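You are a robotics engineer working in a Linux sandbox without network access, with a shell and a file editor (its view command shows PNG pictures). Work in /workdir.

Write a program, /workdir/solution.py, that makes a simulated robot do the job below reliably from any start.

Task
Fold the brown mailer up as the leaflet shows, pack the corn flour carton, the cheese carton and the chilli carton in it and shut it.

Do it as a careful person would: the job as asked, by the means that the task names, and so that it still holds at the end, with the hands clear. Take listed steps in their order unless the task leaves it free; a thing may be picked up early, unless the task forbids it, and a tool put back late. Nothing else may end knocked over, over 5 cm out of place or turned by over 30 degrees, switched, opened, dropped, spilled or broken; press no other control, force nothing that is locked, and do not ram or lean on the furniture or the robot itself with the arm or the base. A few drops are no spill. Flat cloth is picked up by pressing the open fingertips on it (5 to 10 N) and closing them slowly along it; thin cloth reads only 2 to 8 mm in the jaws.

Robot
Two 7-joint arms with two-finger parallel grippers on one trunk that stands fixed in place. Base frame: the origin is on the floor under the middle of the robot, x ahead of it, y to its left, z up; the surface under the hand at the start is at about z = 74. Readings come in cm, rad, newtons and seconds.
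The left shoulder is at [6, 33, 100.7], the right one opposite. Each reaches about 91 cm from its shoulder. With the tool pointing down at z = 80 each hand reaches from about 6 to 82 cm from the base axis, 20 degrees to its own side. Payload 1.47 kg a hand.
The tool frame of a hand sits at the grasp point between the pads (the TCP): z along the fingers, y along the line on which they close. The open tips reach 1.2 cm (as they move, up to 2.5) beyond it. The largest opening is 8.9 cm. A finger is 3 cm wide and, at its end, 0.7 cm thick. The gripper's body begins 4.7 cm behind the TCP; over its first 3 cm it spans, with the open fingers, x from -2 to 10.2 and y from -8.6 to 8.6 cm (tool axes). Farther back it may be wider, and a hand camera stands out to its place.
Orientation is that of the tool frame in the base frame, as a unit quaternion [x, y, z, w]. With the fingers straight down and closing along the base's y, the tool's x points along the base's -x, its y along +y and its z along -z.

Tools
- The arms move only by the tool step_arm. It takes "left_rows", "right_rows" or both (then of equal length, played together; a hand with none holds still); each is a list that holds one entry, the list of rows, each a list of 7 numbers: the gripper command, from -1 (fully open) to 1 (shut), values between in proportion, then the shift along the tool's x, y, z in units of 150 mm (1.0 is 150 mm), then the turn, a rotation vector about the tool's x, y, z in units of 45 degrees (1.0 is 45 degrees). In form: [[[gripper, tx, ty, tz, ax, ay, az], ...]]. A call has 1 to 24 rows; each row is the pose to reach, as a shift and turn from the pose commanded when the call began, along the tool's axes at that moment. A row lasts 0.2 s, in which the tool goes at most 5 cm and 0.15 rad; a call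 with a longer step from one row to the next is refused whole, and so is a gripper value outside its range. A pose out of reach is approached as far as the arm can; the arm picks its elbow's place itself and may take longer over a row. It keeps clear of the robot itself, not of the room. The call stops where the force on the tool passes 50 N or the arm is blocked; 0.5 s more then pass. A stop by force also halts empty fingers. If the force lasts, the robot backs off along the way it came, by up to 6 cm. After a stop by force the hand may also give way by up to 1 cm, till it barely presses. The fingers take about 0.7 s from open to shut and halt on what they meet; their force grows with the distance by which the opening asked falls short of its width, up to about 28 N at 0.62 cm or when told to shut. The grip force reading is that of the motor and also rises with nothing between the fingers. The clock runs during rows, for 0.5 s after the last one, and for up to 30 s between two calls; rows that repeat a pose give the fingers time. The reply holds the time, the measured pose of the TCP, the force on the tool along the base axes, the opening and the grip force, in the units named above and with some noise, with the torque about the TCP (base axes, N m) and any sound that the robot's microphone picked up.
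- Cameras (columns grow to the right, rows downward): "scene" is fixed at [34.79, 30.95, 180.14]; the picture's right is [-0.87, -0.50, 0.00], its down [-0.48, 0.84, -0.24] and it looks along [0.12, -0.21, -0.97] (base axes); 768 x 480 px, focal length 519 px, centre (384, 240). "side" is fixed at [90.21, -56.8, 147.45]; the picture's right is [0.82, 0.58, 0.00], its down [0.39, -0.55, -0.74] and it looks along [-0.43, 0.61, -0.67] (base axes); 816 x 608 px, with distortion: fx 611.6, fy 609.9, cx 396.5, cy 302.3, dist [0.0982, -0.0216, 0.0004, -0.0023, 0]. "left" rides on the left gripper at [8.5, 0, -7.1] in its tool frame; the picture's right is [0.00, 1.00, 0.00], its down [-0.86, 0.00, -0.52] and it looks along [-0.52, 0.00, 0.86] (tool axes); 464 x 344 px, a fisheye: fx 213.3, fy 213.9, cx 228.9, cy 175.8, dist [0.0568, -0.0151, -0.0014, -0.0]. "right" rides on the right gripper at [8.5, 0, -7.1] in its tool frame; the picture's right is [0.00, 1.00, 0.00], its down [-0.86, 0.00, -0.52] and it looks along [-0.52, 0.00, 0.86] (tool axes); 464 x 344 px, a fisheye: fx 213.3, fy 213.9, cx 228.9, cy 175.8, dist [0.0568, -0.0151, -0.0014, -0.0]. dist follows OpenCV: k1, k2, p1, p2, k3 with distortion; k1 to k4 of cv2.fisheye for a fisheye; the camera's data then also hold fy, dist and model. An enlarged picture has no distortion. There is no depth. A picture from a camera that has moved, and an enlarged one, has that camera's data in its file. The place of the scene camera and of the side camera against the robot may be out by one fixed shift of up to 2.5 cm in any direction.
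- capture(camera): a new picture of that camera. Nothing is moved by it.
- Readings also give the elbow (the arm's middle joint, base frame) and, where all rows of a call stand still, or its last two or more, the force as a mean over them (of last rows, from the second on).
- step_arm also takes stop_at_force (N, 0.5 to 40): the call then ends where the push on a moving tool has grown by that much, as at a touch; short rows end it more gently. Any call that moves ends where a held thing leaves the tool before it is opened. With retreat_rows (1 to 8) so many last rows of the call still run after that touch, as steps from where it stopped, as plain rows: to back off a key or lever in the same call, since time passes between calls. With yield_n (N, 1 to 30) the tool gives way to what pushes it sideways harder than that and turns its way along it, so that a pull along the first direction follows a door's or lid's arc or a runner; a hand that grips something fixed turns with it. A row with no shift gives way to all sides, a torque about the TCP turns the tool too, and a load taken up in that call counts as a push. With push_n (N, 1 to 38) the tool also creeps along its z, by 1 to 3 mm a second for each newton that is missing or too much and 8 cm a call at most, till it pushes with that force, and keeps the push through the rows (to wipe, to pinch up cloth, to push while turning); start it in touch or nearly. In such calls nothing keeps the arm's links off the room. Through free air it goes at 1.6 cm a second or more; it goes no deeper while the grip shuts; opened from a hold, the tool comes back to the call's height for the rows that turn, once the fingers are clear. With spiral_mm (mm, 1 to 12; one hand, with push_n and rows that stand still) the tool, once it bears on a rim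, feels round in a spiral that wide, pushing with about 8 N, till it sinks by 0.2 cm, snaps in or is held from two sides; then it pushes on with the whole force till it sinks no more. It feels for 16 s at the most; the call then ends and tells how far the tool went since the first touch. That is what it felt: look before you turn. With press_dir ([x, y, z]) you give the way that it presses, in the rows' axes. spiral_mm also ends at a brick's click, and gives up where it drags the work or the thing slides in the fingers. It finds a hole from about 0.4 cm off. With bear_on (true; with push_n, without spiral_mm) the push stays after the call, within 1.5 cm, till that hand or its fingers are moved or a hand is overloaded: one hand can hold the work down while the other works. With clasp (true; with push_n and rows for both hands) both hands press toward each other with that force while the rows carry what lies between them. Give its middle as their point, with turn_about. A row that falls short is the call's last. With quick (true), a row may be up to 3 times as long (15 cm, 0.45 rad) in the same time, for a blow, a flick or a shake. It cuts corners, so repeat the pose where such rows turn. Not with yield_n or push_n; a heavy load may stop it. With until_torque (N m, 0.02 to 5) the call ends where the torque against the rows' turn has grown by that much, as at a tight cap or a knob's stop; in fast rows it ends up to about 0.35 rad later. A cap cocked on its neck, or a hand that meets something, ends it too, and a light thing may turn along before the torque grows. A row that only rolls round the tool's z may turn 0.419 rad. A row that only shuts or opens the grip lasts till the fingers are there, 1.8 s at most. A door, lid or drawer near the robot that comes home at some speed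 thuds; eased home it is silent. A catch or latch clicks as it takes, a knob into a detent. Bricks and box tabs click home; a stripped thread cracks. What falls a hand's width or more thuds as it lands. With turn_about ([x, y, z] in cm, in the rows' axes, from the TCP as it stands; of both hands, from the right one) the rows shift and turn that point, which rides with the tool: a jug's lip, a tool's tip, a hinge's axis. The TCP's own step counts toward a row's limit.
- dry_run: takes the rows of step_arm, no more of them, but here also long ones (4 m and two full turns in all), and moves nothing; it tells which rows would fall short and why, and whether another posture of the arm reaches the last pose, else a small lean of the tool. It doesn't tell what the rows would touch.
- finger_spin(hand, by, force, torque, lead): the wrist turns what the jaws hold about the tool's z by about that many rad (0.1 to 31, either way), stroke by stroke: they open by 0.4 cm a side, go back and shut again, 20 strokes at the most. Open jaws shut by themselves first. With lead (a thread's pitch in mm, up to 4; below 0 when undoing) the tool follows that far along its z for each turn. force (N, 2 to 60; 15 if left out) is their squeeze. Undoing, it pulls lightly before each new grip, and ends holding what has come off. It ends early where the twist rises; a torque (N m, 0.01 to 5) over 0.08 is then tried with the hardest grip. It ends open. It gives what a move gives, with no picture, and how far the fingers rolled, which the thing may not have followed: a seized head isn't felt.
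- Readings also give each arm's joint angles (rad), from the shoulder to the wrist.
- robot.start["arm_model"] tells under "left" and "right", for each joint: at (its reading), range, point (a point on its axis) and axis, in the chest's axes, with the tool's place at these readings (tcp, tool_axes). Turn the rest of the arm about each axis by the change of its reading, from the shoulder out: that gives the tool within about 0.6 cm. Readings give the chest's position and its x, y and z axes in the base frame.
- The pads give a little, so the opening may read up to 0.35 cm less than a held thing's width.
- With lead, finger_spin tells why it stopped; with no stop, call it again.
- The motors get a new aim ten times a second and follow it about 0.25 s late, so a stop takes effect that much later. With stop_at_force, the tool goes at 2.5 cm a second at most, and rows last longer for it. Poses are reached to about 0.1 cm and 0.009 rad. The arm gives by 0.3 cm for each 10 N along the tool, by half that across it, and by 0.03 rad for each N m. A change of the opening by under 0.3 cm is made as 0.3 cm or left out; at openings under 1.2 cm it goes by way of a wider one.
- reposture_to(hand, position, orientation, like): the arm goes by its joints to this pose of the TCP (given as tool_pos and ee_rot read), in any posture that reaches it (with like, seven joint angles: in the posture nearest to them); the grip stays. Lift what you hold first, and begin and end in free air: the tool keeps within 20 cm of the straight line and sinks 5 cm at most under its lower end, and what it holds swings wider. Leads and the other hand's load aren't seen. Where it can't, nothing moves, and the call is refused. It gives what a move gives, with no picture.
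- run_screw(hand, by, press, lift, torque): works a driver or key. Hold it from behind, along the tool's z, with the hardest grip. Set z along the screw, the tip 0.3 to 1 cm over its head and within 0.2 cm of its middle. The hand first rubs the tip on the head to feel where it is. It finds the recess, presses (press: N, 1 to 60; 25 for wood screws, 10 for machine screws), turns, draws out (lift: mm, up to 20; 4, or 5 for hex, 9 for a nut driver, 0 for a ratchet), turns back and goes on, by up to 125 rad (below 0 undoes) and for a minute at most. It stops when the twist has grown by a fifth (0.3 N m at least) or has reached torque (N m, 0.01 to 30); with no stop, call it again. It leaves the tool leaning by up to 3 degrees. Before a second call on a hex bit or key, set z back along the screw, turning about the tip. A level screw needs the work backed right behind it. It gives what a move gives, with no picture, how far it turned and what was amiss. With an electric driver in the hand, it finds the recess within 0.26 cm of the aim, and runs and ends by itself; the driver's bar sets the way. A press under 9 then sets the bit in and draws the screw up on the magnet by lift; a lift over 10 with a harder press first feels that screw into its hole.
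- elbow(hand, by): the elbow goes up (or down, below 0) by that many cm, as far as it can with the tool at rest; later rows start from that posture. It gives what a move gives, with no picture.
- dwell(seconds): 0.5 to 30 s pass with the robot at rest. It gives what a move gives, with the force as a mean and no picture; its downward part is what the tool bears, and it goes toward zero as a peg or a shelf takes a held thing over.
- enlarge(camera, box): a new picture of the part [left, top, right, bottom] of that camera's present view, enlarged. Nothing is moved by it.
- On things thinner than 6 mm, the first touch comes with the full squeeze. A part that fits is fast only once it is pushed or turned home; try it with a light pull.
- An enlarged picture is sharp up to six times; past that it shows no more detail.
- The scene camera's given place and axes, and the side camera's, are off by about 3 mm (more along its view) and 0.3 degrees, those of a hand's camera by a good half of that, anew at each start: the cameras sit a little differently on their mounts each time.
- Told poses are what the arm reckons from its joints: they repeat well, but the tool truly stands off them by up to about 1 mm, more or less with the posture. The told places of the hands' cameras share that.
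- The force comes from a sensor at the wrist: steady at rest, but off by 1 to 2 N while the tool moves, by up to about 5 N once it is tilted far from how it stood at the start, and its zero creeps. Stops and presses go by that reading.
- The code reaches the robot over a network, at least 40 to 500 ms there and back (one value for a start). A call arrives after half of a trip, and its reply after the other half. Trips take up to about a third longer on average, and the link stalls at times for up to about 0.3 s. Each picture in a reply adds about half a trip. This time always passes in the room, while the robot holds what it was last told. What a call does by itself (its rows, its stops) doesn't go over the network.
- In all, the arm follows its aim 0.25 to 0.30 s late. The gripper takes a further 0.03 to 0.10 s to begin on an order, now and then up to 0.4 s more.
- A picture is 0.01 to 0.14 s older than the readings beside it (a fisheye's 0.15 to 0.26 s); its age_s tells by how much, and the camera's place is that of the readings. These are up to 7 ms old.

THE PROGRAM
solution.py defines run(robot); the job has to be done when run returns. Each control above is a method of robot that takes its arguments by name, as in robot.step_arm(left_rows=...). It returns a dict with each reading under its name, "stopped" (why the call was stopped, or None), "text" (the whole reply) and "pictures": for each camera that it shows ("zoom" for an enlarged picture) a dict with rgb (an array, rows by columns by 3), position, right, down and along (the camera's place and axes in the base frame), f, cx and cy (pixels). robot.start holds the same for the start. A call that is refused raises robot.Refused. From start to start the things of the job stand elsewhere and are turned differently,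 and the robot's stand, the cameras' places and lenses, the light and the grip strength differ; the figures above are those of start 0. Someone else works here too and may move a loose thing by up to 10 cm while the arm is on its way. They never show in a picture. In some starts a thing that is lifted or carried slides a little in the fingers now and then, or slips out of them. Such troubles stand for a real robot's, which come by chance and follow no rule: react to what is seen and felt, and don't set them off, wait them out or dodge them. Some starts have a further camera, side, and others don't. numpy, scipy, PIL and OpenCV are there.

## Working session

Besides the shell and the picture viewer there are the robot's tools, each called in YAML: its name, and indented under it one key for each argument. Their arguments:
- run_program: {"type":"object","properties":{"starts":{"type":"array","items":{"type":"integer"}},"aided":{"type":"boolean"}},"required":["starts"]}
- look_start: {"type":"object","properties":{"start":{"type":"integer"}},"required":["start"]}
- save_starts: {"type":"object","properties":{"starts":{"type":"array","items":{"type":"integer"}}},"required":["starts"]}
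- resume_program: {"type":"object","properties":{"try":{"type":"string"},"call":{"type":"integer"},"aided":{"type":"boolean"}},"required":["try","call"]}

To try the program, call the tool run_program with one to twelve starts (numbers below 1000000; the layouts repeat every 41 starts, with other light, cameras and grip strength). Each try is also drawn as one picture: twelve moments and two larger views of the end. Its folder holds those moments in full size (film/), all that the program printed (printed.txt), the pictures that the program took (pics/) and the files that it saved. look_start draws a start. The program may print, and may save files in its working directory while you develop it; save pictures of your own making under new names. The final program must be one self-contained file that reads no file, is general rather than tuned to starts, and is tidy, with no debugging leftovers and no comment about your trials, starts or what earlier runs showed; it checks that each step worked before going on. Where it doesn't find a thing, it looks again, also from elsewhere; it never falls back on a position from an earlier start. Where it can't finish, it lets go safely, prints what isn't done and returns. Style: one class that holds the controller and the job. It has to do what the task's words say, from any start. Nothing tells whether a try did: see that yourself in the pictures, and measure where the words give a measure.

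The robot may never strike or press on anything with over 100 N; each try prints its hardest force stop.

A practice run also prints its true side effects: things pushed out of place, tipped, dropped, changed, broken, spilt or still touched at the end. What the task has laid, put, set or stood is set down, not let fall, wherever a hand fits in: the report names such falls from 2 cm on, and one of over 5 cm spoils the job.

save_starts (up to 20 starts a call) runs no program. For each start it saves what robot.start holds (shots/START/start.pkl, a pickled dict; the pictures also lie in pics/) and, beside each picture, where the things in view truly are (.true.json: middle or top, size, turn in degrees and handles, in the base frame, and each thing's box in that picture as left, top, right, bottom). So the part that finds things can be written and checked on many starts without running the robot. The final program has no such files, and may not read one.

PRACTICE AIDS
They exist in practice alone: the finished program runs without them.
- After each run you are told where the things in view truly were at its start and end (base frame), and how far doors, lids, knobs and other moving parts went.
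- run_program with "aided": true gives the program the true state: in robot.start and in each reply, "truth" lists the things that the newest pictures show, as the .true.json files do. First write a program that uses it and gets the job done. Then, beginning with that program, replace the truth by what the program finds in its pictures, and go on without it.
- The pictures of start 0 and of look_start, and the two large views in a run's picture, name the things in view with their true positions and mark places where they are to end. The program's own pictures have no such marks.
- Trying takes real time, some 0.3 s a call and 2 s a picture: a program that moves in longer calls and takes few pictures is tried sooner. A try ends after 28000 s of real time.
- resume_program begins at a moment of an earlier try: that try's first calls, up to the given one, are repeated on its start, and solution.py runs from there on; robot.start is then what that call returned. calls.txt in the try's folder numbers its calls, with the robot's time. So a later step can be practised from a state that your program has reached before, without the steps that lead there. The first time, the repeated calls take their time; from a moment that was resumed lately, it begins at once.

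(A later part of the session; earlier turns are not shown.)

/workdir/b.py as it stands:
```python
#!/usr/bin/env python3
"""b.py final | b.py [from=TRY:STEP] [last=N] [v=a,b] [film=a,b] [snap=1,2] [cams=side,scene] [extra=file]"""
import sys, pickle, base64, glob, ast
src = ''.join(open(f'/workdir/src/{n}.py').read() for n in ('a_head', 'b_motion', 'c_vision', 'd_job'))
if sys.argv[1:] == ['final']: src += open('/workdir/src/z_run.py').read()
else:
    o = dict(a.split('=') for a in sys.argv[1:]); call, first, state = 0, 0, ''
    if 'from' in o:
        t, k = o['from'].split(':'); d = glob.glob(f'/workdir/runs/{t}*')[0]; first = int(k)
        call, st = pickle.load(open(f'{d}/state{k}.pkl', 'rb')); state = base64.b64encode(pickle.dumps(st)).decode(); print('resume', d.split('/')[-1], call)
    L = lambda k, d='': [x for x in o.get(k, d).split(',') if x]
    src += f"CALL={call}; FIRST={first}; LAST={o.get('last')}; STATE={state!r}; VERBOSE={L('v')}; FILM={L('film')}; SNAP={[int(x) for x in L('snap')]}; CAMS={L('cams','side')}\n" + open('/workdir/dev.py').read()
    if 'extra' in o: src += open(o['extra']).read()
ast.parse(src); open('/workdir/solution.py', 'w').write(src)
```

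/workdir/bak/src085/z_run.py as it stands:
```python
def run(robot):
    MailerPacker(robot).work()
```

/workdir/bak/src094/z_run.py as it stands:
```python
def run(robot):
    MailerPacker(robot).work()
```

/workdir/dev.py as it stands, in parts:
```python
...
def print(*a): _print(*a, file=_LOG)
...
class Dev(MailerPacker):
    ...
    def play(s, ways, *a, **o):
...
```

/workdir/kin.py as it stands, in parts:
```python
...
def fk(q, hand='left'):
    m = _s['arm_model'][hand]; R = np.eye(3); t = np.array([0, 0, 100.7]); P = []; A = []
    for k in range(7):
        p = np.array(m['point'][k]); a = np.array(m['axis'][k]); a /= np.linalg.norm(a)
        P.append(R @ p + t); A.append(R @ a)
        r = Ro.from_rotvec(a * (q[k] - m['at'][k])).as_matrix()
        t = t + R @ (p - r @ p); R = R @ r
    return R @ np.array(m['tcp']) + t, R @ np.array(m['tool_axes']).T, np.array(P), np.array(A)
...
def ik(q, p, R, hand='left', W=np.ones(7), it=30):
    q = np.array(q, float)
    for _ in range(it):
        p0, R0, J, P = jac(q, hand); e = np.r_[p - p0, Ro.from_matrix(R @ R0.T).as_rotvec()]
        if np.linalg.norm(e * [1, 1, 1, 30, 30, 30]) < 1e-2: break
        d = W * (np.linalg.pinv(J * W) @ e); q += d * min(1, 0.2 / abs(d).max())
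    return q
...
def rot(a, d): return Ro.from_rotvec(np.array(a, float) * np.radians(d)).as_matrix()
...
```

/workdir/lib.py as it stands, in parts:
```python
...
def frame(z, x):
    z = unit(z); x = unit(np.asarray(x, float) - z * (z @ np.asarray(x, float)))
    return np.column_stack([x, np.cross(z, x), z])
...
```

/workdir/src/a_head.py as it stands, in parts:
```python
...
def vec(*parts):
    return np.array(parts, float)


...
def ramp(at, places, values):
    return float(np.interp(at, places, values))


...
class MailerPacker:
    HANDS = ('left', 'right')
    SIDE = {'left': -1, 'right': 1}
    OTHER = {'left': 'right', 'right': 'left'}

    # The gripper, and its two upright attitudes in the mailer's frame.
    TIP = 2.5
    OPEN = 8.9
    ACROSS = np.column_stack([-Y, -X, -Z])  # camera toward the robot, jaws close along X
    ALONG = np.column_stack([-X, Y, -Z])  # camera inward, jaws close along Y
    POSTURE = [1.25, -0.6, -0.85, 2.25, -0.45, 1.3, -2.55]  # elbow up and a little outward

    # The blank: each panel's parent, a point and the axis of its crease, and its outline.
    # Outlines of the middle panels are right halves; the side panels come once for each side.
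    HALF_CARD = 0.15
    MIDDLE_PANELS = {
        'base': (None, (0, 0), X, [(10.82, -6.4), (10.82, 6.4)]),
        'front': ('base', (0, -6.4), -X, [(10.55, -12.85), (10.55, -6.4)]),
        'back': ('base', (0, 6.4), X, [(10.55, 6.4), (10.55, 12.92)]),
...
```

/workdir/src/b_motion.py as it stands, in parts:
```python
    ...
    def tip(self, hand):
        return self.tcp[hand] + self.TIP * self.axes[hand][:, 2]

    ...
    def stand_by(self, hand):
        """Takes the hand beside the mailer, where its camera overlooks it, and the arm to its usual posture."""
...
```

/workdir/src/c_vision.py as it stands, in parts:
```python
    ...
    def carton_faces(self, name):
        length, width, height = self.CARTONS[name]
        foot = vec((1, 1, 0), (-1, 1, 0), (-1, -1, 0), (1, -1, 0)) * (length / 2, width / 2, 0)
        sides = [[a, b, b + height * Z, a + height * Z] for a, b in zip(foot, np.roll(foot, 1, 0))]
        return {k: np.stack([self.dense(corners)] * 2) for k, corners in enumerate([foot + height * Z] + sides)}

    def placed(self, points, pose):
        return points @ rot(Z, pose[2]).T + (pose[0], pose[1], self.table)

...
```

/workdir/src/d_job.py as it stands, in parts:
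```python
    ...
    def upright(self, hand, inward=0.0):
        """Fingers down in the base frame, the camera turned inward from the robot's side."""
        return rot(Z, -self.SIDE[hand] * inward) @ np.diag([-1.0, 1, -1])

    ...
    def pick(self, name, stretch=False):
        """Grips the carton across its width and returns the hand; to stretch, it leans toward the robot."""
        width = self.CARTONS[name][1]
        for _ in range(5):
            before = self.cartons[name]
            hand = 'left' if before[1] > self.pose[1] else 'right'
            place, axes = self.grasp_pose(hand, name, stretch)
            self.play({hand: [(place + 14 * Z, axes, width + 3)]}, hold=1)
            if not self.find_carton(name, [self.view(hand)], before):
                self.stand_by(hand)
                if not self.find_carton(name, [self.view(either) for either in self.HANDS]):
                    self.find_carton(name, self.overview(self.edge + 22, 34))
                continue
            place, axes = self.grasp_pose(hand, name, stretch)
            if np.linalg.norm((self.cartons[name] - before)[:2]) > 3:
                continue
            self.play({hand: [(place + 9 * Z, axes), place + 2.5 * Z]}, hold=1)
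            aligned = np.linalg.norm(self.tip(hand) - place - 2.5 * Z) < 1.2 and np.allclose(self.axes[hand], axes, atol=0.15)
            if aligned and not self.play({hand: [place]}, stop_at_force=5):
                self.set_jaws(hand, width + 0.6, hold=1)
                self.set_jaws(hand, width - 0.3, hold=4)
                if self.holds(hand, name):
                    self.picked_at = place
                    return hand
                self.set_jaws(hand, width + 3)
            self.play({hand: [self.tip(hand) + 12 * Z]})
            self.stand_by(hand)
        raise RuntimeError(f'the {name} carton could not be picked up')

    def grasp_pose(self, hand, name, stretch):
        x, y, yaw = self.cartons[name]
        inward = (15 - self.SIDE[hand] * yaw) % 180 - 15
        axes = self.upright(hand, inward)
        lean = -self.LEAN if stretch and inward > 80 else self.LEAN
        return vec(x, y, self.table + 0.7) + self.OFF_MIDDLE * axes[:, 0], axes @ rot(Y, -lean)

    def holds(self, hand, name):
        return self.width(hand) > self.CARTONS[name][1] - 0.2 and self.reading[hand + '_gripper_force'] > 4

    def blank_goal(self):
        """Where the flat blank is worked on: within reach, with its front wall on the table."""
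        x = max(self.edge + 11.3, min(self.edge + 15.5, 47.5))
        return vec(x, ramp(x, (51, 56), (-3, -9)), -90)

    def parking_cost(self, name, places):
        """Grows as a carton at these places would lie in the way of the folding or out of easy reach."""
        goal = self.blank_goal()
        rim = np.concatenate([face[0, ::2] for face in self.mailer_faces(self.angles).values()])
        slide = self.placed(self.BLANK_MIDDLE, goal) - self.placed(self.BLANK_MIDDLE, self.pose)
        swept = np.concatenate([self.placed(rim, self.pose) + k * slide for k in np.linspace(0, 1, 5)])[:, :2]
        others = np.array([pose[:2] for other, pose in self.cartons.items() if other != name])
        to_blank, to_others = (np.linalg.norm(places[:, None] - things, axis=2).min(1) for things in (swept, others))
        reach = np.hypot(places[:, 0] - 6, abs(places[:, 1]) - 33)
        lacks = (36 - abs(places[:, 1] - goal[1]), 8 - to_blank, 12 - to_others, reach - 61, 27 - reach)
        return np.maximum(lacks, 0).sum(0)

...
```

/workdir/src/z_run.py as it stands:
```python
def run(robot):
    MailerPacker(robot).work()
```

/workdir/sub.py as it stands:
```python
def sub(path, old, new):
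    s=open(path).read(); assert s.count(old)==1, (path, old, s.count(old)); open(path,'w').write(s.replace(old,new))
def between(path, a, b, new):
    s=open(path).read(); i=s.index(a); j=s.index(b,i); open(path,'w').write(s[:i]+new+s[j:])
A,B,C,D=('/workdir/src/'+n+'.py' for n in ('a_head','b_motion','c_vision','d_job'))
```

```bash
cd /workdir && python3 - <<'E'
from kin import *
q0=[1.25,-0.6,-0.85,2.25,-0.45,1.3,-2.55]
for lean in (0,8,20,28,36):
  out=[]
  for z in (0.7,4,9):
    R=rot(Y,-lean)@rot(Z,90)@np.diag([-1.,1,-1]); q=np.array(q0); best=0
    for r in np.arange(50,95,0.5):
        p=np.array([6+r,33,74+z])-2.5*R[:,2]; q=ik(q,p,R,'left',it=100)
        if np.linalg.norm(fk(q)[0]-p)>0.1: break
        best=r
    out.append(best)
  print(lean,out)
E
cat > ed.py <<'E'
from sub import *
sub(D, '''            self.play({hand: [self.tip(hand) + 12 * Z]})
            self.stand_by(hand)
        raise RuntimeError(f'the {name} carton could not be picked up')
''', '''            self.play({hand: [self.tip(hand) + 12 * Z]})
            if not aligned and np.linalg.norm(self.from_shoulder(hand, name)) > 65:
                self.rake(hand, name)
            self.stand_by(hand)
        raise RuntimeError(f'the {name} carton could not be picked up')

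    def from_shoulder(self, hand, name):
        return vec(*self.cartons[name][:2] - self.SHOULDER * (1, -self.SIDE[hand]), 0)

    def rake(self, hand, name):
        """Draws a carton that lies too far off for a grip closer, with the hand leaning to reach behind it."""
        offset, pose = self.from_shoulder(hand, name), self.cartons[name]
        reach = np.linalg.norm(offset)
        out = offset / reach
        middle = self.placed(0 * Z, pose)
        beyond = ((self.placed(self.carton_faces(name)[0][0], pose) - middle) @ out).max() + 2.6
        behind = middle + beyond * out + 0.7 * Z
        axes = rot(np.cross(out, Z), ramp(reach, (68, 77), (24, 36))) @ self.upright(hand, 80)
        self.play({hand: [(middle - 8 * out + 12 * Z, axes, 0), behind + 3 * Z]}, hold=1)
        if not self.play({hand: [behind]}, stop_at_force=4):
            self.play({hand: [behind - 11 * out]}, speed=6)
            self.cartons[name] = pose - 9 * out
        self.play({hand: [self.tip(hand) + 4 * Z, middle - 14 * out + 14 * Z]})
''')
sub(D, "        for _ in range(5):\n            before = self.cartons[name]", "        for _ in range(7):\n            before = self.cartons[name]")
sub(D, "reach = np.hypot(places[:, 0] - 6, abs(places[:, 1]) - 33)", "reach = np.linalg.norm(abs(places) - self.SHOULDER, axis=1)")
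sub(A, "    POSTURE = [", "    SHOULDER = vec(6, 33)\n    POSTURE = [")
sub(A, "# The gripper, and its two upright attitudes in the mailer's frame.", "# The arms: the gripper, its two upright attitudes in the mailer's frame, and the left shoulder.")
E
python3 ed.py; ./b.py last=2 v=rake,pick,carton snap=1 cams=scene
```

```text
0 [np.float64(72.5), np.float64(72.0), np.float64(71.5)]
8 [np.float64(76.0), np.float64(76.0), np.float64(75.5)]
20 [np.float64(81.0), np.float64(81.0), np.float64(81.0)]
28 [np.float64(84.0), np.float64(84.0), np.float64(84.0)]
36 [np.float64(86.0), np.float64(86.5), np.float64(87.0)]
```

run_program:
  starts: [24]
  aided: true

```text
start 24: the program ran to its end; ended at 61 s after 28 calls; force stops 0; side effects: none; picture: runs/096_start24/film.png
truly, at the start (base frame, cm): brown mailer middle [54.9, -4.5, 74.1], turned -96.0 degrees; corn flour carton middle [45.6, 33.0, 75.0], turned -75.0 degrees; brown mailer inside top [55.3, -4.6, 74.3], turned -96.0 degrees; cheese carton middle [55.3, -41.3, 74.9], turned -52.0 degrees; chilli carton middle [80.2, -45.6, 74.9], turned -161.0 degrees; brown mailer right front ear middle [44.0, -16.8, 74.1], turned to -0.0 degrees (shut 90.0, open 0.0); brown mailer left front ear middle [46.9, 9.8, 74.1], turned to -0.0 degrees (shut 90.0, open 0.0); brown mailer right inner wall middle [52.6, -25.6, 74.1], turned to 0.0 degrees (shut 90.0, open 0.0); brown mailer right wall top middle [53.0, -22.1, 74.1], turned to 0.0 degrees (shut 90.0, open 0.0); brown mailer right outer wall middle [53.4, -18.5, 74.1], turned to 0.0 degrees (shut 90.0, open 0.0); brown mailer front wall middle [45.4, -3.5, 74.1], turned to 0.0 degrees (shut 90.0, open 0.0); brown mailer left outer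 wall middle [56.5, 9.5, 74.1], turned to 0.0 degrees (shut 90.0, open 0.0); brown mailer left wall top middle [56.9, 13.1, 74.1], turned to 0.0 degrees (shut 90.0, open 0.0); brown mailer left inner wall middle [57.3, 16.6, 74.1], turned to 0.0 degrees (shut 90.0, open 0.0); brown mailer right back ear middle [62.9, -18.9, 74.1], turned to 0.0 degrees (shut 90.0, open 0.0); brown mailer left back ear middle [65.9, 7.7, 74.1], turned to 0.0 degrees (shut 90.0, open 0.0)
truly, at the end (base frame, cm): brown mailer middle [54.9, -4.5, 74.1], turned -96.0 degrees; corn flour carton middle [45.6, 33.0, 75.0], turned -75.0 degrees; brown mailer inside top [55.3, -4.6, 74.3], turned -96.0 degrees; cheese carton middle [55.3, -41.3, 74.9], turned -52.0 degrees; chilli carton middle [68.0, -39.2, 74.9], turned 160.0 degrees; brown mailer right inner wall middle [52.6, -25.6, 74.1], turned to 0.0 degrees (shut 90.0, open 0.0); brown mailer right back ear middle [62.9, -18.9, 74.1], turned to 0.0 degrees (shut 90.0, open 0.0); brown mailer right lid wing middle [72.7, -18.7, 74.1], turned to 0.0 degrees (shut 90.0, open 0.0); brown mailer right wall top middle [53.0, -22.1, 74.1], turned to 0.0 degrees (shut 90.0, open 0.0); brown mailer right outer wall middle [53.4, -18.5, 74.1], turned to 0.0 degrees (shut 90.0, open 0.0); brown mailer left front ear middle [46.9, 9.8, 74.1], turned to -0.0 degrees (shut 90.0, open 0.0); brown mailer left inner wall middle [57.3, 16.6, 74.1], turned to 0.0 degrees (shut 90.0, open 0.0); brown mailer left wall top middle [56.9, 13.1, 74.1], turned to 0.0 degrees (shut 90.0, open 0.0); brown mailer right front ear middle [44.0, -16.8, 74.1], turned to -0.0 degrees (shut 90.0, open 0.0); brown mailer left outer wall middle [56.5, 9.5, 74.1],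 turned to 0.0 degrees (shut 90.0, open 0.0); brown mailer lid middle [74.0, -6.6, 74.1], turned to 0.0 degrees (shut 90.0, open 0.0)
truly, parts that move: brown mailer right front ear turns from 90 (shut) to 0 (open) degrees: -0 at the start, -0 to -0 on the way, -0 at the end; brown mailer left front ear turns from 90 (shut) to 0 (open) degrees: -0 at the start, -0 to -0 on the way, -0 at the end; brown mailer right inner wall turns from 90 (shut) to 0 (open) degrees: 0 at the start, 0 to 0 on the way, 0 at the end; brown mailer right wall top turns from 90 (shut) to 0 (open) degrees: 0 at the start, 0 to 0 on the way, 0 at the end; brown mailer right outer wall turns from 90 (shut) to 0 (open) degrees: 0 at the start, 0 to 0 on the way, 0 at the end; brown mailer front wall turns from 90 (shut) to 0 (open) degrees: 0 at the start, 0 to 0 on the way, 0 at the end; brown mailer left outer wall turns from 90 (shut) to 0 (open) degrees: 0 at the start, 0 to 0 on the way, 0 at the end; brown mailer left wall top turns from 90 (shut) to 0 (open) degrees: 0 at the start, 0 to 0 on the way, 0 at the end
```

```bash
cd /workdir && cat runs/096*/log.txt | cut -c1-200
```

```text
0 finding the things #0 t=0 real=0
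  carton corn flour True [ 45.4  33.1 -75.3] ([45.6, 33.0, 75.0], -75.0)
  carton cheese True [ 55.3 -41.2 -52.6] ([55.3, -41.3, 74.9], -52.0)
  carton chilli True [ 79.6 -45.5  16.9] ([80.2, -45.6, 74.9], -161.0)
  edge 39.75 [ 54.7  -4.5 -96.2] {'corn flour': array([ 45.4,  33.1, -75.3]), 'cheese': array([ 55.3, -41.2, -52.6]), 'chilli': array([ 79.6, -45.5,  16.9])}
1 putting the cartons aside #3 t=2 real=4
   #4 pick:527 r:[37.2 28.6 15.1] F[ 0.2  0.6 -0.1] w6.95 ['right hand out of reach, approached as far as the arm can: row 22 (row 22: the arm is stre', 'SHORT right 1.5cm 5deg j[-0.   1.2 -0.9  0.4  
  carton chilli True [ 79.9 -45.7  17.8] ([80.2, -45.6, 74.9], -161.0)
   #6 pick:536 r:[37.6 29.3 12.1] F[-0.1  0.6 -0.4] w6.95 ['right hand out of reach, approached as far as the arm can: row 2 (row 2: the arm is stretc', 'SHORT right 9.0cm 2deg j[-0.   1.3 -0.9  0.4  
   #7 pick:545 r:[37.6 29.  14.1] F[ 0.4  0.1 -0.2] w6.95 ['right hand out of reach, approached as far as the arm can: row 1 (row 1: the arm is stretc', 'SHORT right 10.1cm 0deg j[-0.   1.3 -0.9  0.4 
   #8 rake:563 r:[38.6 36.1  3.7] F[-0.1  0.2  0.3] w0.0 
   #9 rake:564 r:[38.6 36.1  0.7] F[-0.2  0.6  0.8] w0.0 
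   #10 rake:565 r:[37.9 25.1  0.7] F[0.4 0.1 0.3] w0.0 
   #11 rake:567 r:[37.4 15.5 14. ] F[0.1 0.7 0.3] w0.0 
   #12 pick:548 r:[26. -3. 22.] F[0.1 0.6 0.2] w0.0 
  UNTWIST right [ 2.5  0.2 -2.5  2.1  0.1  1.1 -3.1] [ 1.1 -0.8 -0.7  2.1 -0.4  1.6 -2.6]
   #15 pick:548 r:[26. -3. 22.] F[0.1 0.1 0.3] w0.0 
   #16 pick:527 r:[37.3 21.2 14.7] F[-0.2  0.1  0.1] w6.95 
  carton chilli True [ 69.2 -44.9  11.2] ([69.5, -44.9, 74.9], -168.0)
   #19 pick:536 r:[38.8 18.   3.2] F[0.4 0.7 0.2] w6.95 
   #20 pick:538 r:[38.8 18.   0.7] F[-0.3  0.3  0.3] w6.95 
   #21 pick:539 r:[38.8 18.   0.7] F[0.2 0.3 0.7] w4.55 
   #22 pick:540 r:[38.8 18.   0.7] F[-0.   0.1  0.9] w4.0 
  carton chilli True [ 68.2 -39.3 -19.7] ([68.0, -39.2, 74.9], 160.0)
  [end #28] M54.9,-4.5,-96 
DONE #28 t=60 real=51
```

```bash
cd /workdir && mkdir -p bak/src096 && cp src/* bak/src096/ && ./b.py final && python3 -m py_compile solution.py; sed -n 36,48p solution.py
```

```text
    SIDE = {'left': -1, 'right': 1}
    OTHER = {'left': 'right', 'right': 'left'}

    # The arms: the gripper, its two upright attitudes in the mailer's frame, and the left shoulder.
    TIP = 2.5
    OPEN = 8.9
    ACROSS = np.column_stack([-Y, -X, -Z])  # camera toward the robot, jaws close along X
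    ALONG = np.column_stack([-X, Y, -Z])  # camera inward, jaws close along Y
    SHOULDER = vec(6, 33)
    POSTURE = [1.25, -0.6, -0.85, 2.25, -0.45, 1.3, -2.55]  # elbow up and a little outward

    # The blank: each panel's parent, a point and the axis of its crease, and its outline.
    # Outlines of the middle panels are right halves; the side panels come once for each side.
```

run_program:
  starts: [28,29,30,31]

```text
start 28: the program ran to its end; ended at 800 s after 357 calls; force stops 0; side effects: none; picture: runs/097_start28/film.png
truly, at the start (base frame, cm): brown mailer middle [53.8, 4.5, 74.1], turned -108.0 degrees; corn flour carton middle [52.7, 36.3, 75.0], turned -154.0 degrees; brown mailer inside top [54.2, 4.4, 74.3], turned -108.0 degrees; cheese carton middle [44.2, -29.1, 74.9], turned 53.0 degrees; chilli carton middle [51.9, -43.5, 74.9], turned -92.0 degrees; brown mailer right inner wall middle [47.3, -15.7, 74.1], turned to 0.0 degrees (shut 90.0, open 0.0); brown mailer right wall top middle [48.4, -12.4, 74.1], turned to 0.0 degrees (shut 90.0, open 0.0); brown mailer right back ear middle [58.8, -11.1, 74.1], turned to 0.0 degrees (shut 90.0, open 0.0); brown mailer front wall middle [44.6, 7.4, 74.1], turned to 0.0 degrees (shut 90.0, open 0.0); brown mailer right lid wing middle [68.4, -12.9, 74.1], turned to 0.0 degrees (shut 90.0, open 0.0); brown mailer right outer wall middle [49.5, -8.9, 74.1], turned to 0.0 degrees (shut 90.0, open 0.0); brown mailer left front ear middle [48.8, 20.1, 74.1], turned to -0.0 degrees (shut 90.0, open 0.0); brown mailer right front ear middle [40.6, -5.3, 74.1], turned to -0.0 degrees (shut 90.0, open 0.0); brown mailer left outer wall middle [58.1, 17.9, 74.1], turned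 to 0.0 degrees (shut 90.0, open 0.0); brown mailer left wall top middle [59.2, 21.3, 74.1], turned to 0.0 degrees (shut 90.0, open 0.0); brown mailer left inner wall middle [60.3, 24.7, 74.1], turned to 0.0 degrees (shut 90.0, open 0.0)
truly, at the end (base frame, cm): brown mailer middle [47.2, -2.1, 74.1], turned -92.0 degrees; corn flour carton middle [47.8, 4.1, 75.3], turned 174.0 degrees; brown mailer inside top [47.6, -2.1, 74.3], turned -92.0 degrees; cheese carton middle [47.0, -8.7, 75.2], turned 179.0 degrees; chilli carton middle [47.4, -3.2, 75.2], turned -3.0 degrees; brown mailer left wall top middle [47.6, 8.4, 80.7], turned to 89.9 degrees (shut 90.0, open 0.0); brown mailer right wall top middle [46.8, -12.6, 80.7], turned to 88.4 degrees (shut 90.0, open 0.0); brown mailer left outer wall middle [47.7, 8.8, 77.4], turned to 89.6 degrees (shut 90.0, open 0.0); brown mailer left front ear middle [44.1, 8.6, 77.3], turned to 89.6 degrees (shut 90.0, open 0.0); brown mailer left lid wing middle [47.6, 7.6, 78.0], turned to 89.4 degrees (shut 90.0, open 0.0); brown mailer right outer wall middle [46.7, -12.9, 77.4], turned to 89.6 degrees (shut 90.0, open 0.0); brown mailer left inner wall middle [47.6, 8.0, 77.5], turned to 89.5 degrees (shut 90.0, open 0.0); brown mailer right front ear middle [43.2, -12.4, 77.3], turned to 89.6 degrees (shut 90.0, open 0.0); brown mailer right lid wing middle [46.8, -11.8, 78.0], turned to 89.1 degrees (shut 90.0, open 0.0); brown mailer right inner wall middle [46.8, -12.2, 77.5], turned to 91.0 degrees (shut 90.0, open 0.0); brown mailer left back ear middle [51.1, 8.3, 77.2], turned to 89.6 degrees (shut 90.0, open 0.0)
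truly, parts that move: brown mailer right inner wall turns from 90 (shut) to 0 (open) degrees: 0 at the start, -0.1 to 109.3 on the way, 91 at the end; brown mailer right wall top turns from 90 (shut) to 0 (open) degrees: 0 at the start, -0.1 to 93.9 on the way, 88.4 at the end; brown mailer right back ear turns from 90 (shut) to 0 (open) degrees: 0 at the start, -4 to 158 on the way, 89.6 at the end; brown mailer front wall turns from 90 (shut) to 0 (open) degrees: 0 at the start, 0 to 134.3 on the way, 89.2 at the end; brown mailer right lid wing turns from 90 (shut) to 0 (open) degrees: 0 at the start, -2 to 166.2 on the way, 89.1 at the end; brown mailer right outer wall turns from 90 (shut) to 0 (open) degrees: 0 at the start, 0 to 96.6 on the way, 89.6 at the end; brown mailer left front ear turns from 90 (shut) to 0 (open) degrees: -0 at the start, -1.3 to 172 on the way, 89.6 at the end; brown mailer right front ear turns from 90 (shut) to 0 (open) degrees: -0 at the start, -1.3 to 165.6 on the way, 89.6 at the end
The mailer is folded, packed and shut.

start 29: the program ran to its end; ended at 872 s after 374 calls; force stops 0; side effects: none; picture: runs/097_start29/film.png
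truly, at the start (base frame, cm): brown mailer middle [48.4, -3.0, 74.1], turned -64.0 degrees; corn flour carton middle [44.4, 39.4, 75.0], turned 73.0 degrees; brown mailer inside top [48.8, -2.9, 74.3], turned -64.0 degrees; cheese carton middle [61.5, -34.5, 74.9], turned -103.0 degrees; chilli carton middle [70.9, -17.2, 74.9], turned 36.0 degrees; brown mailer left wall top middle [40.7, 12.9, 74.1], turned to 0.0 degrees (shut 90.0, open 0.0); brown mailer left inner wall middle [39.2, 16.0, 74.1], turned to 0.0 degrees (shut 90.0, open 0.0); brown mailer left outer wall middle [42.3, 9.6, 74.1], turned to 0.0 degrees (shut 90.0, open 0.0); brown mailer left back ear middle [51.2, 13.1, 74.1], turned to 0.0 degrees (shut 90.0, open 0.0); brown mailer left front ear middle [34.0, 4.8, 74.1], turned to -0.0 degrees (shut 90.0, open 0.0); brown mailer left lid wing middle [60.5, 16.3, 74.1], turned to 0.0 degrees (shut 90.0, open 0.0); brown mailer back wall middle [57.1, 1.2, 74.1], turned to -0.0 degrees (shut 90.0, open 0.0); brown mailer front wall middle [39.8, -7.2, 74.1], turned to 0.0 degrees (shut 90.0, open 0.0); brown mailer lid middle [65.7, 5.3, 74.1], turned to -0.0 degrees (shut 90.0, open 0.0); brown mailer tuck flap middle [73.9, 9.3, 74.1], turned to -0.0 degrees (shut 90.0, open 0.0); brown mailer right back ear middle [62.8, -10.9, 74.1], turned to 0.0 degrees (shut 90.0, open 0.0)
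truly, at the end (base frame, cm): brown mailer middle [47.9, -2.4, 74.1], turned -87.0 degrees; corn flour carton middle [48.4, 3.7, 75.3], turned -4.0 degrees; brown mailer inside top [48.3, -2.4, 74.3], turned -87.0 degrees; cheese carton middle [48.2, -9.4, 75.2], turned 4.0 degrees; chilli carton middle [48.1, -3.3, 75.2], turned -177.0 degrees; brown mailer left wall top middle [47.4, 8.1, 80.7], turned to 89.1 degrees (shut 90.0, open 0.0); brown mailer right wall top middle [48.5, -13.0, 80.7], turned to 87.0 degrees (shut 90.0, open 0.0); brown mailer left outer wall middle [47.4, 8.4, 77.4], turned to 89.6 degrees (shut 90.0, open 0.0); brown mailer left lid wing middle [47.4, 7.3, 78.0], turned to 89.1 degrees (shut 90.0, open 0.0); brown mailer left front ear middle [43.8, 7.9, 77.3], turned to 89.6 degrees (shut 90.0, open 0.0); brown mailer right outer wall middle [48.5, -13.3, 77.4], turned to 89.6 degrees (shut 90.0, open 0.0); brown mailer left inner wall middle [47.4, 7.7, 77.5], turned to 90.3 degrees (shut 90.0, open 0.0); brown mailer right front ear middle [44.9, -13.1, 77.3], turned to 89.6 degrees (shut 90.0, open 0.0); brown mailer right lid wing middle [48.4, -12.2, 78.0], turned to 89.1 degrees (shut 90.0, open 0.0); brown mailer right inner wall middle [48.5, -12.6, 77.5], turned to 92.4 degrees (shut 90.0, open 0.0); brown mailer left back ear middle [50.8, 8.2, 77.2], turned to 89.6 degrees (shut 90.0, open 0.0)
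truly, parts that move: brown mailer left wall top turns from 90 (shut) to 0 (open) degrees: 0 at the start, -0.1 to 99.3 on the way, 89.1 at the end; brown mailer left inner wall turns from 90 (shut) to 0 (open) degrees: 0 at the start, 0 to 109 on the way, 90.3 at the end; brown mailer left outer wall turns from 90 (shut) to 0 (open) degrees: 0 at the start, 0 to 92 on the way, 89.6 at the end; brown mailer left back ear turns from 90 (shut) to 0 (open) degrees: 0 at the start, -4.9 to 165.2 on the way, 89.6 at the end; brown mailer left front ear turns from 90 (shut) to 0 (open) degrees: -0 at the start, -1.3 to 171.6 on the way, 89.6 at the end; brown mailer left lid wing turns from 90 (shut) to 0 (open) degrees: 0 at the start, -1.2 to 169.2 on the way, 89.1 at the end; brown mailer back wall turns from 90 (shut) to 0 (open) degrees: -0 at the start, -0 to 137.6 on the way, 91.2 at the end; brown mailer front wall turns from 90 (shut) to 0 (open) degrees: 0 at the start, 0 to 134.2 on the way, 89.2 at the end
The mailer is folded, packed and shut.

start 30: the program ran to its end; ended at 803 s after 357 calls; force stops 0; side effects: none; picture: runs/097_start30/film.png
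truly, at the start (base frame, cm): brown mailer middle [52.0, 4.7, 74.1], turned -81.0 degrees; corn flour carton middle [71.0, 35.1, 75.0], turned 170.0 degrees; brown mailer inside top [52.4, 4.8, 74.3], turned -81.0 degrees; cheese carton middle [53.6, -28.9, 74.9], turned 175.0 degrees; chilli carton middle [45.7, -37.4, 74.9], turned 101.0 degrees; brown mailer right front ear middle [44.8, -10.0, 74.1], turned to -0.0 degrees (shut 90.0, open 0.0); brown mailer left front ear middle [40.5, 16.3, 74.1], turned to -0.0 degrees (shut 90.0, open 0.0); brown mailer front wall middle [42.5, 3.1, 74.1], turned to 0.0 degrees (shut 90.0, open 0.0); brown mailer right inner wall middle [55.5, -16.2, 74.1], turned to 0.0 degrees (shut 90.0, open 0.0); brown mailer right wall top middle [54.9, -12.7, 74.1], turned to 0.0 degrees (shut 90.0, open 0.0); brown mailer right outer wall middle [54.3, -9.2, 74.1], turned to 0.0 degrees (shut 90.0, open 0.0); brown mailer left outer wall middle [49.7, 18.6, 74.1], turned to 0.0 degrees (shut 90.0, open 0.0); brown mailer left wall top middle [49.1, 22.2, 74.1], turned to 0.0 degrees (shut 90.0, open 0.0); brown mailer left inner wall middle [48.6, 25.7, 74.1], turned to 0.0 degrees (shut 90.0, open 0.0); brown mailer right back ear middle [63.6, -6.9, 74.1], turned to 0.0 degrees (shut 90.0, open 0.0); brown mailer left back ear middle [59.2, 19.5, 74.1], turned to 0.0 degrees (shut 90.0, open 0.0)
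truly, at the end (base frame, cm): brown mailer middle [47.3, -2.9, 74.1], turned -86.0 degrees; corn flour carton middle [46.6, 3.4, 75.3], turned -178.0 degrees; brown mailer inside top [47.7, -2.9, 74.3], turned -86.0 degrees; cheese carton middle [47.9, -9.7, 75.2], turned -176.0 degrees; chilli carton middle [47.7, -3.2, 75.2], turned -176.0 degrees; brown mailer left wall top middle [46.6, 7.6, 80.7], turned to 90.3 degrees (shut 90.0, open 0.0); brown mailer right wall top middle [48.0, -13.4, 80.7], turned to 85.9 degrees (shut 90.0, open 0.0); brown mailer left outer wall middle [46.6, 7.9, 77.4], turned to 89.6 degrees (shut 90.0, open 0.0); brown mailer right outer wall middle [48.0, -13.7, 77.4], turned to 89.6 degrees (shut 90.0, open 0.0); brown mailer left front ear middle [43.0, 7.4, 77.3], turned to 89.6 degrees (shut 90.0, open 0.0); brown mailer right front ear middle [44.4, -13.6, 77.3], turned to 89.6 degrees (shut 90.0, open 0.0); brown mailer left lid wing middle [46.7, 6.8, 78.0], turned to 89.1 degrees (shut 90.0, open 0.0); brown mailer right lid wing middle [47.9, -12.6, 78.0], turned to 89.1 degrees (shut 90.0, open 0.0); brown mailer right inner wall middle [48.0, -13.0, 77.5], turned to 93.5 degrees (shut 90.0, open 0.0); brown mailer left inner wall middle [46.6, 7.2, 77.4], turned to 89.1 degrees (shut 90.0, open 0.0); brown mailer right back ear middle [51.4, -13.2, 77.2], turned to 89.6 degrees (shut 90.0, open 0.0)
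truly, parts that move: brown mailer right front ear turns from 90 (shut) to 0 (open) degrees: -0 at the start, -5.2 to 167.6 on the way, 89.6 at the end; brown mailer left front ear turns from 90 (shut) to 0 (open) degrees: -0 at the start, -5.2 to 170.2 on the way, 89.6 at the end; brown mailer front wall turns from 90 (shut) to 0 (open) degrees: 0 at the start, 0 to 136.6 on the way, 89.2 at the end; brown mailer right inner wall turns from 90 (shut) to 0 (open) degrees: 0 at the start, 0 to 109.3 on the way, 93.5 at the end; brown mailer right wall top turns from 90 (shut) to 0 (open) degrees: 0 at the start, 0 to 88 on the way, 85.9 at the end; brown mailer right outer wall turns from 90 (shut) to 0 (open) degrees: 0 at the start, 0 to 96.7 on the way, 89.6 at the end; brown mailer left outer wall turns from 90 (shut) to 0 (open) degrees: 0 at the start, 0 to 91 on the way, 89.6 at the end; brown mailer left wall top turns from 90 (shut) to 0 (open) degrees: 0 at the start, -0.1 to 99.3 on the way, 90.3 at the end
The mailer is folded, packed and shut.

start 31: the program ran to its end; ended at 843 s after 377 calls; force stops 0; side effects: none; picture: runs/097_start31/film.png
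truly, at the start (base frame, cm): brown mailer middle [47.5, -5.8, 74.1], turned -65.0 degrees; corn flour carton middle [38.3, 28.5, 75.0], turned -65.0 degrees; brown mailer inside top [47.9, -5.6, 74.3], turned -65.0 degrees; cheese carton middle [41.4, -33.2, 74.9], turned -155.0 degrees; chilli carton middle [59.8, -35.4, 74.9], turned 9.0 degrees; brown mailer left back ear middle [50.3, 10.4, 74.1], turned to 0.0 degrees (shut 90.0, open 0.0); brown mailer left lid wing middle [59.6, 13.5, 74.1], turned to 0.0 degrees (shut 90.0, open 0.0); brown mailer back wall middle [56.2, -1.6, 74.1], turned to -0.0 degrees (shut 90.0, open 0.0); brown mailer lid middle [64.8, 2.5, 74.1], turned to -0.0 degrees (shut 90.0, open 0.0); brown mailer left outer wall middle [41.4, 7.0, 74.1], turned to 0.0 degrees (shut 90.0, open 0.0); brown mailer left wall top middle [39.9, 10.2, 74.1], turned to 0.0 degrees (shut 90.0, open 0.0); brown mailer left inner wall middle [38.4, 13.4, 74.1], turned to 0.0 degrees (shut 90.0, open 0.0); brown mailer tuck flap middle [73.0, 6.4, 74.1], turned to -0.0 degrees (shut 90.0, open 0.0); brown mailer left front ear middle [33.1, 2.2, 74.1], turned to -0.0 degrees (shut 90.0, open 0.0); brown mailer right front ear middle [44.7, -21.9, 74.1], turned to -0.0 degrees (shut 90.0, open 0.0); brown mailer right lid wing middle [70.1, -8.4, 74.1], turned to 0.0 degrees (shut 90.0, open 0.0)
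truly, at the end (base frame, cm): brown mailer middle [46.3, -3.4, 74.1], turned -86.0 degrees; corn flour carton middle [46.5, 3.1, 75.3], turned 179.0 degrees; brown mailer inside top [46.7, -3.4, 74.3], turned -86.0 degrees; cheese carton middle [46.6, -10.1, 75.2], turned 4.0 degrees; chilli carton middle [46.5, -3.8, 75.2], turned 4.0 degrees; brown mailer right wall top middle [47.0, -13.9, 80.7], turned to 87.5 degrees (shut 90.0, open 0.0); brown mailer left wall top middle [45.6, 7.1, 80.6], turned to 90.7 degrees (shut 90.0, open 0.0); brown mailer left outer wall middle [45.5, 7.4, 77.4], turned to 89.6 degrees (shut 90.0, open 0.0); brown mailer right outer wall middle [47.0, -14.2, 77.4], turned to 89.6 degrees (shut 90.0, open 0.0); brown mailer left front ear middle [42.0, 6.9, 77.3], turned to 89.6 degrees (shut 90.0, open 0.0); brown mailer right front ear middle [43.5, -14.1, 77.3], turned to 89.6 degrees (shut 90.0, open 0.0); brown mailer left lid wing middle [45.6, 6.3, 78.0], turned to 89.1 degrees (shut 90.0, open 0.0); brown mailer right lid wing middle [47.0, -13.1, 78.0], turned to 89.1 degrees (shut 90.0, open 0.0); brown mailer right inner wall middle [47.0, -13.5, 77.5], turned to 91.8 degrees (shut 90.0, open 0.0); brown mailer left inner wall middle [45.6, 6.7, 77.4], turned to 88.7 degrees (shut 90.0, open 0.0); brown mailer left back ear middle [49.0, 7.3, 77.2], turned to 89.6 degrees (shut 90.0, open 0.0)
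truly, parts that move: brown mailer left back ear turns from 90 (shut) to 0 (open) degrees: 0 at the start, -4.7 to 163.2 on the way, 89.6 at the end; brown mailer left lid wing turns from 90 (shut) to 0 (open) degrees: 0 at the start, -0.8 to 165 on the way, 89.1 at the end; brown mailer back wall turns from 90 (shut) to 0 (open) degrees: -0 at the start, -0 to 137.5 on the way, 91.2 at the end; brown mailer lid turns from 90 (shut) to 0 (open) degrees: -0 at the start, -19.8 to 91 on the way, 90.9 at the end; brown mailer left outer wall turns from 90 (shut) to 0 (open) degrees: 0 at the start, 0 to 90.7 on the way, 89.6 at the end; brown mailer left wall top turns from 90 (shut) to 0 (open) degrees: 0 at the start, -0.1 to 99.2 on the way, 90.7 at the end; brown mailer left inner wall turns from 90 (shut) to 0 (open) degrees: 0 at the start, 0 to 109.2 on the way, 88.7 at the end; brown mailer tuck flap turns from 90 (shut) to 0 (open) degrees: -0 at the start, -0.1 to 125.5 on the way, 88.7 at the end
The mailer is folded, packed and shut.
```

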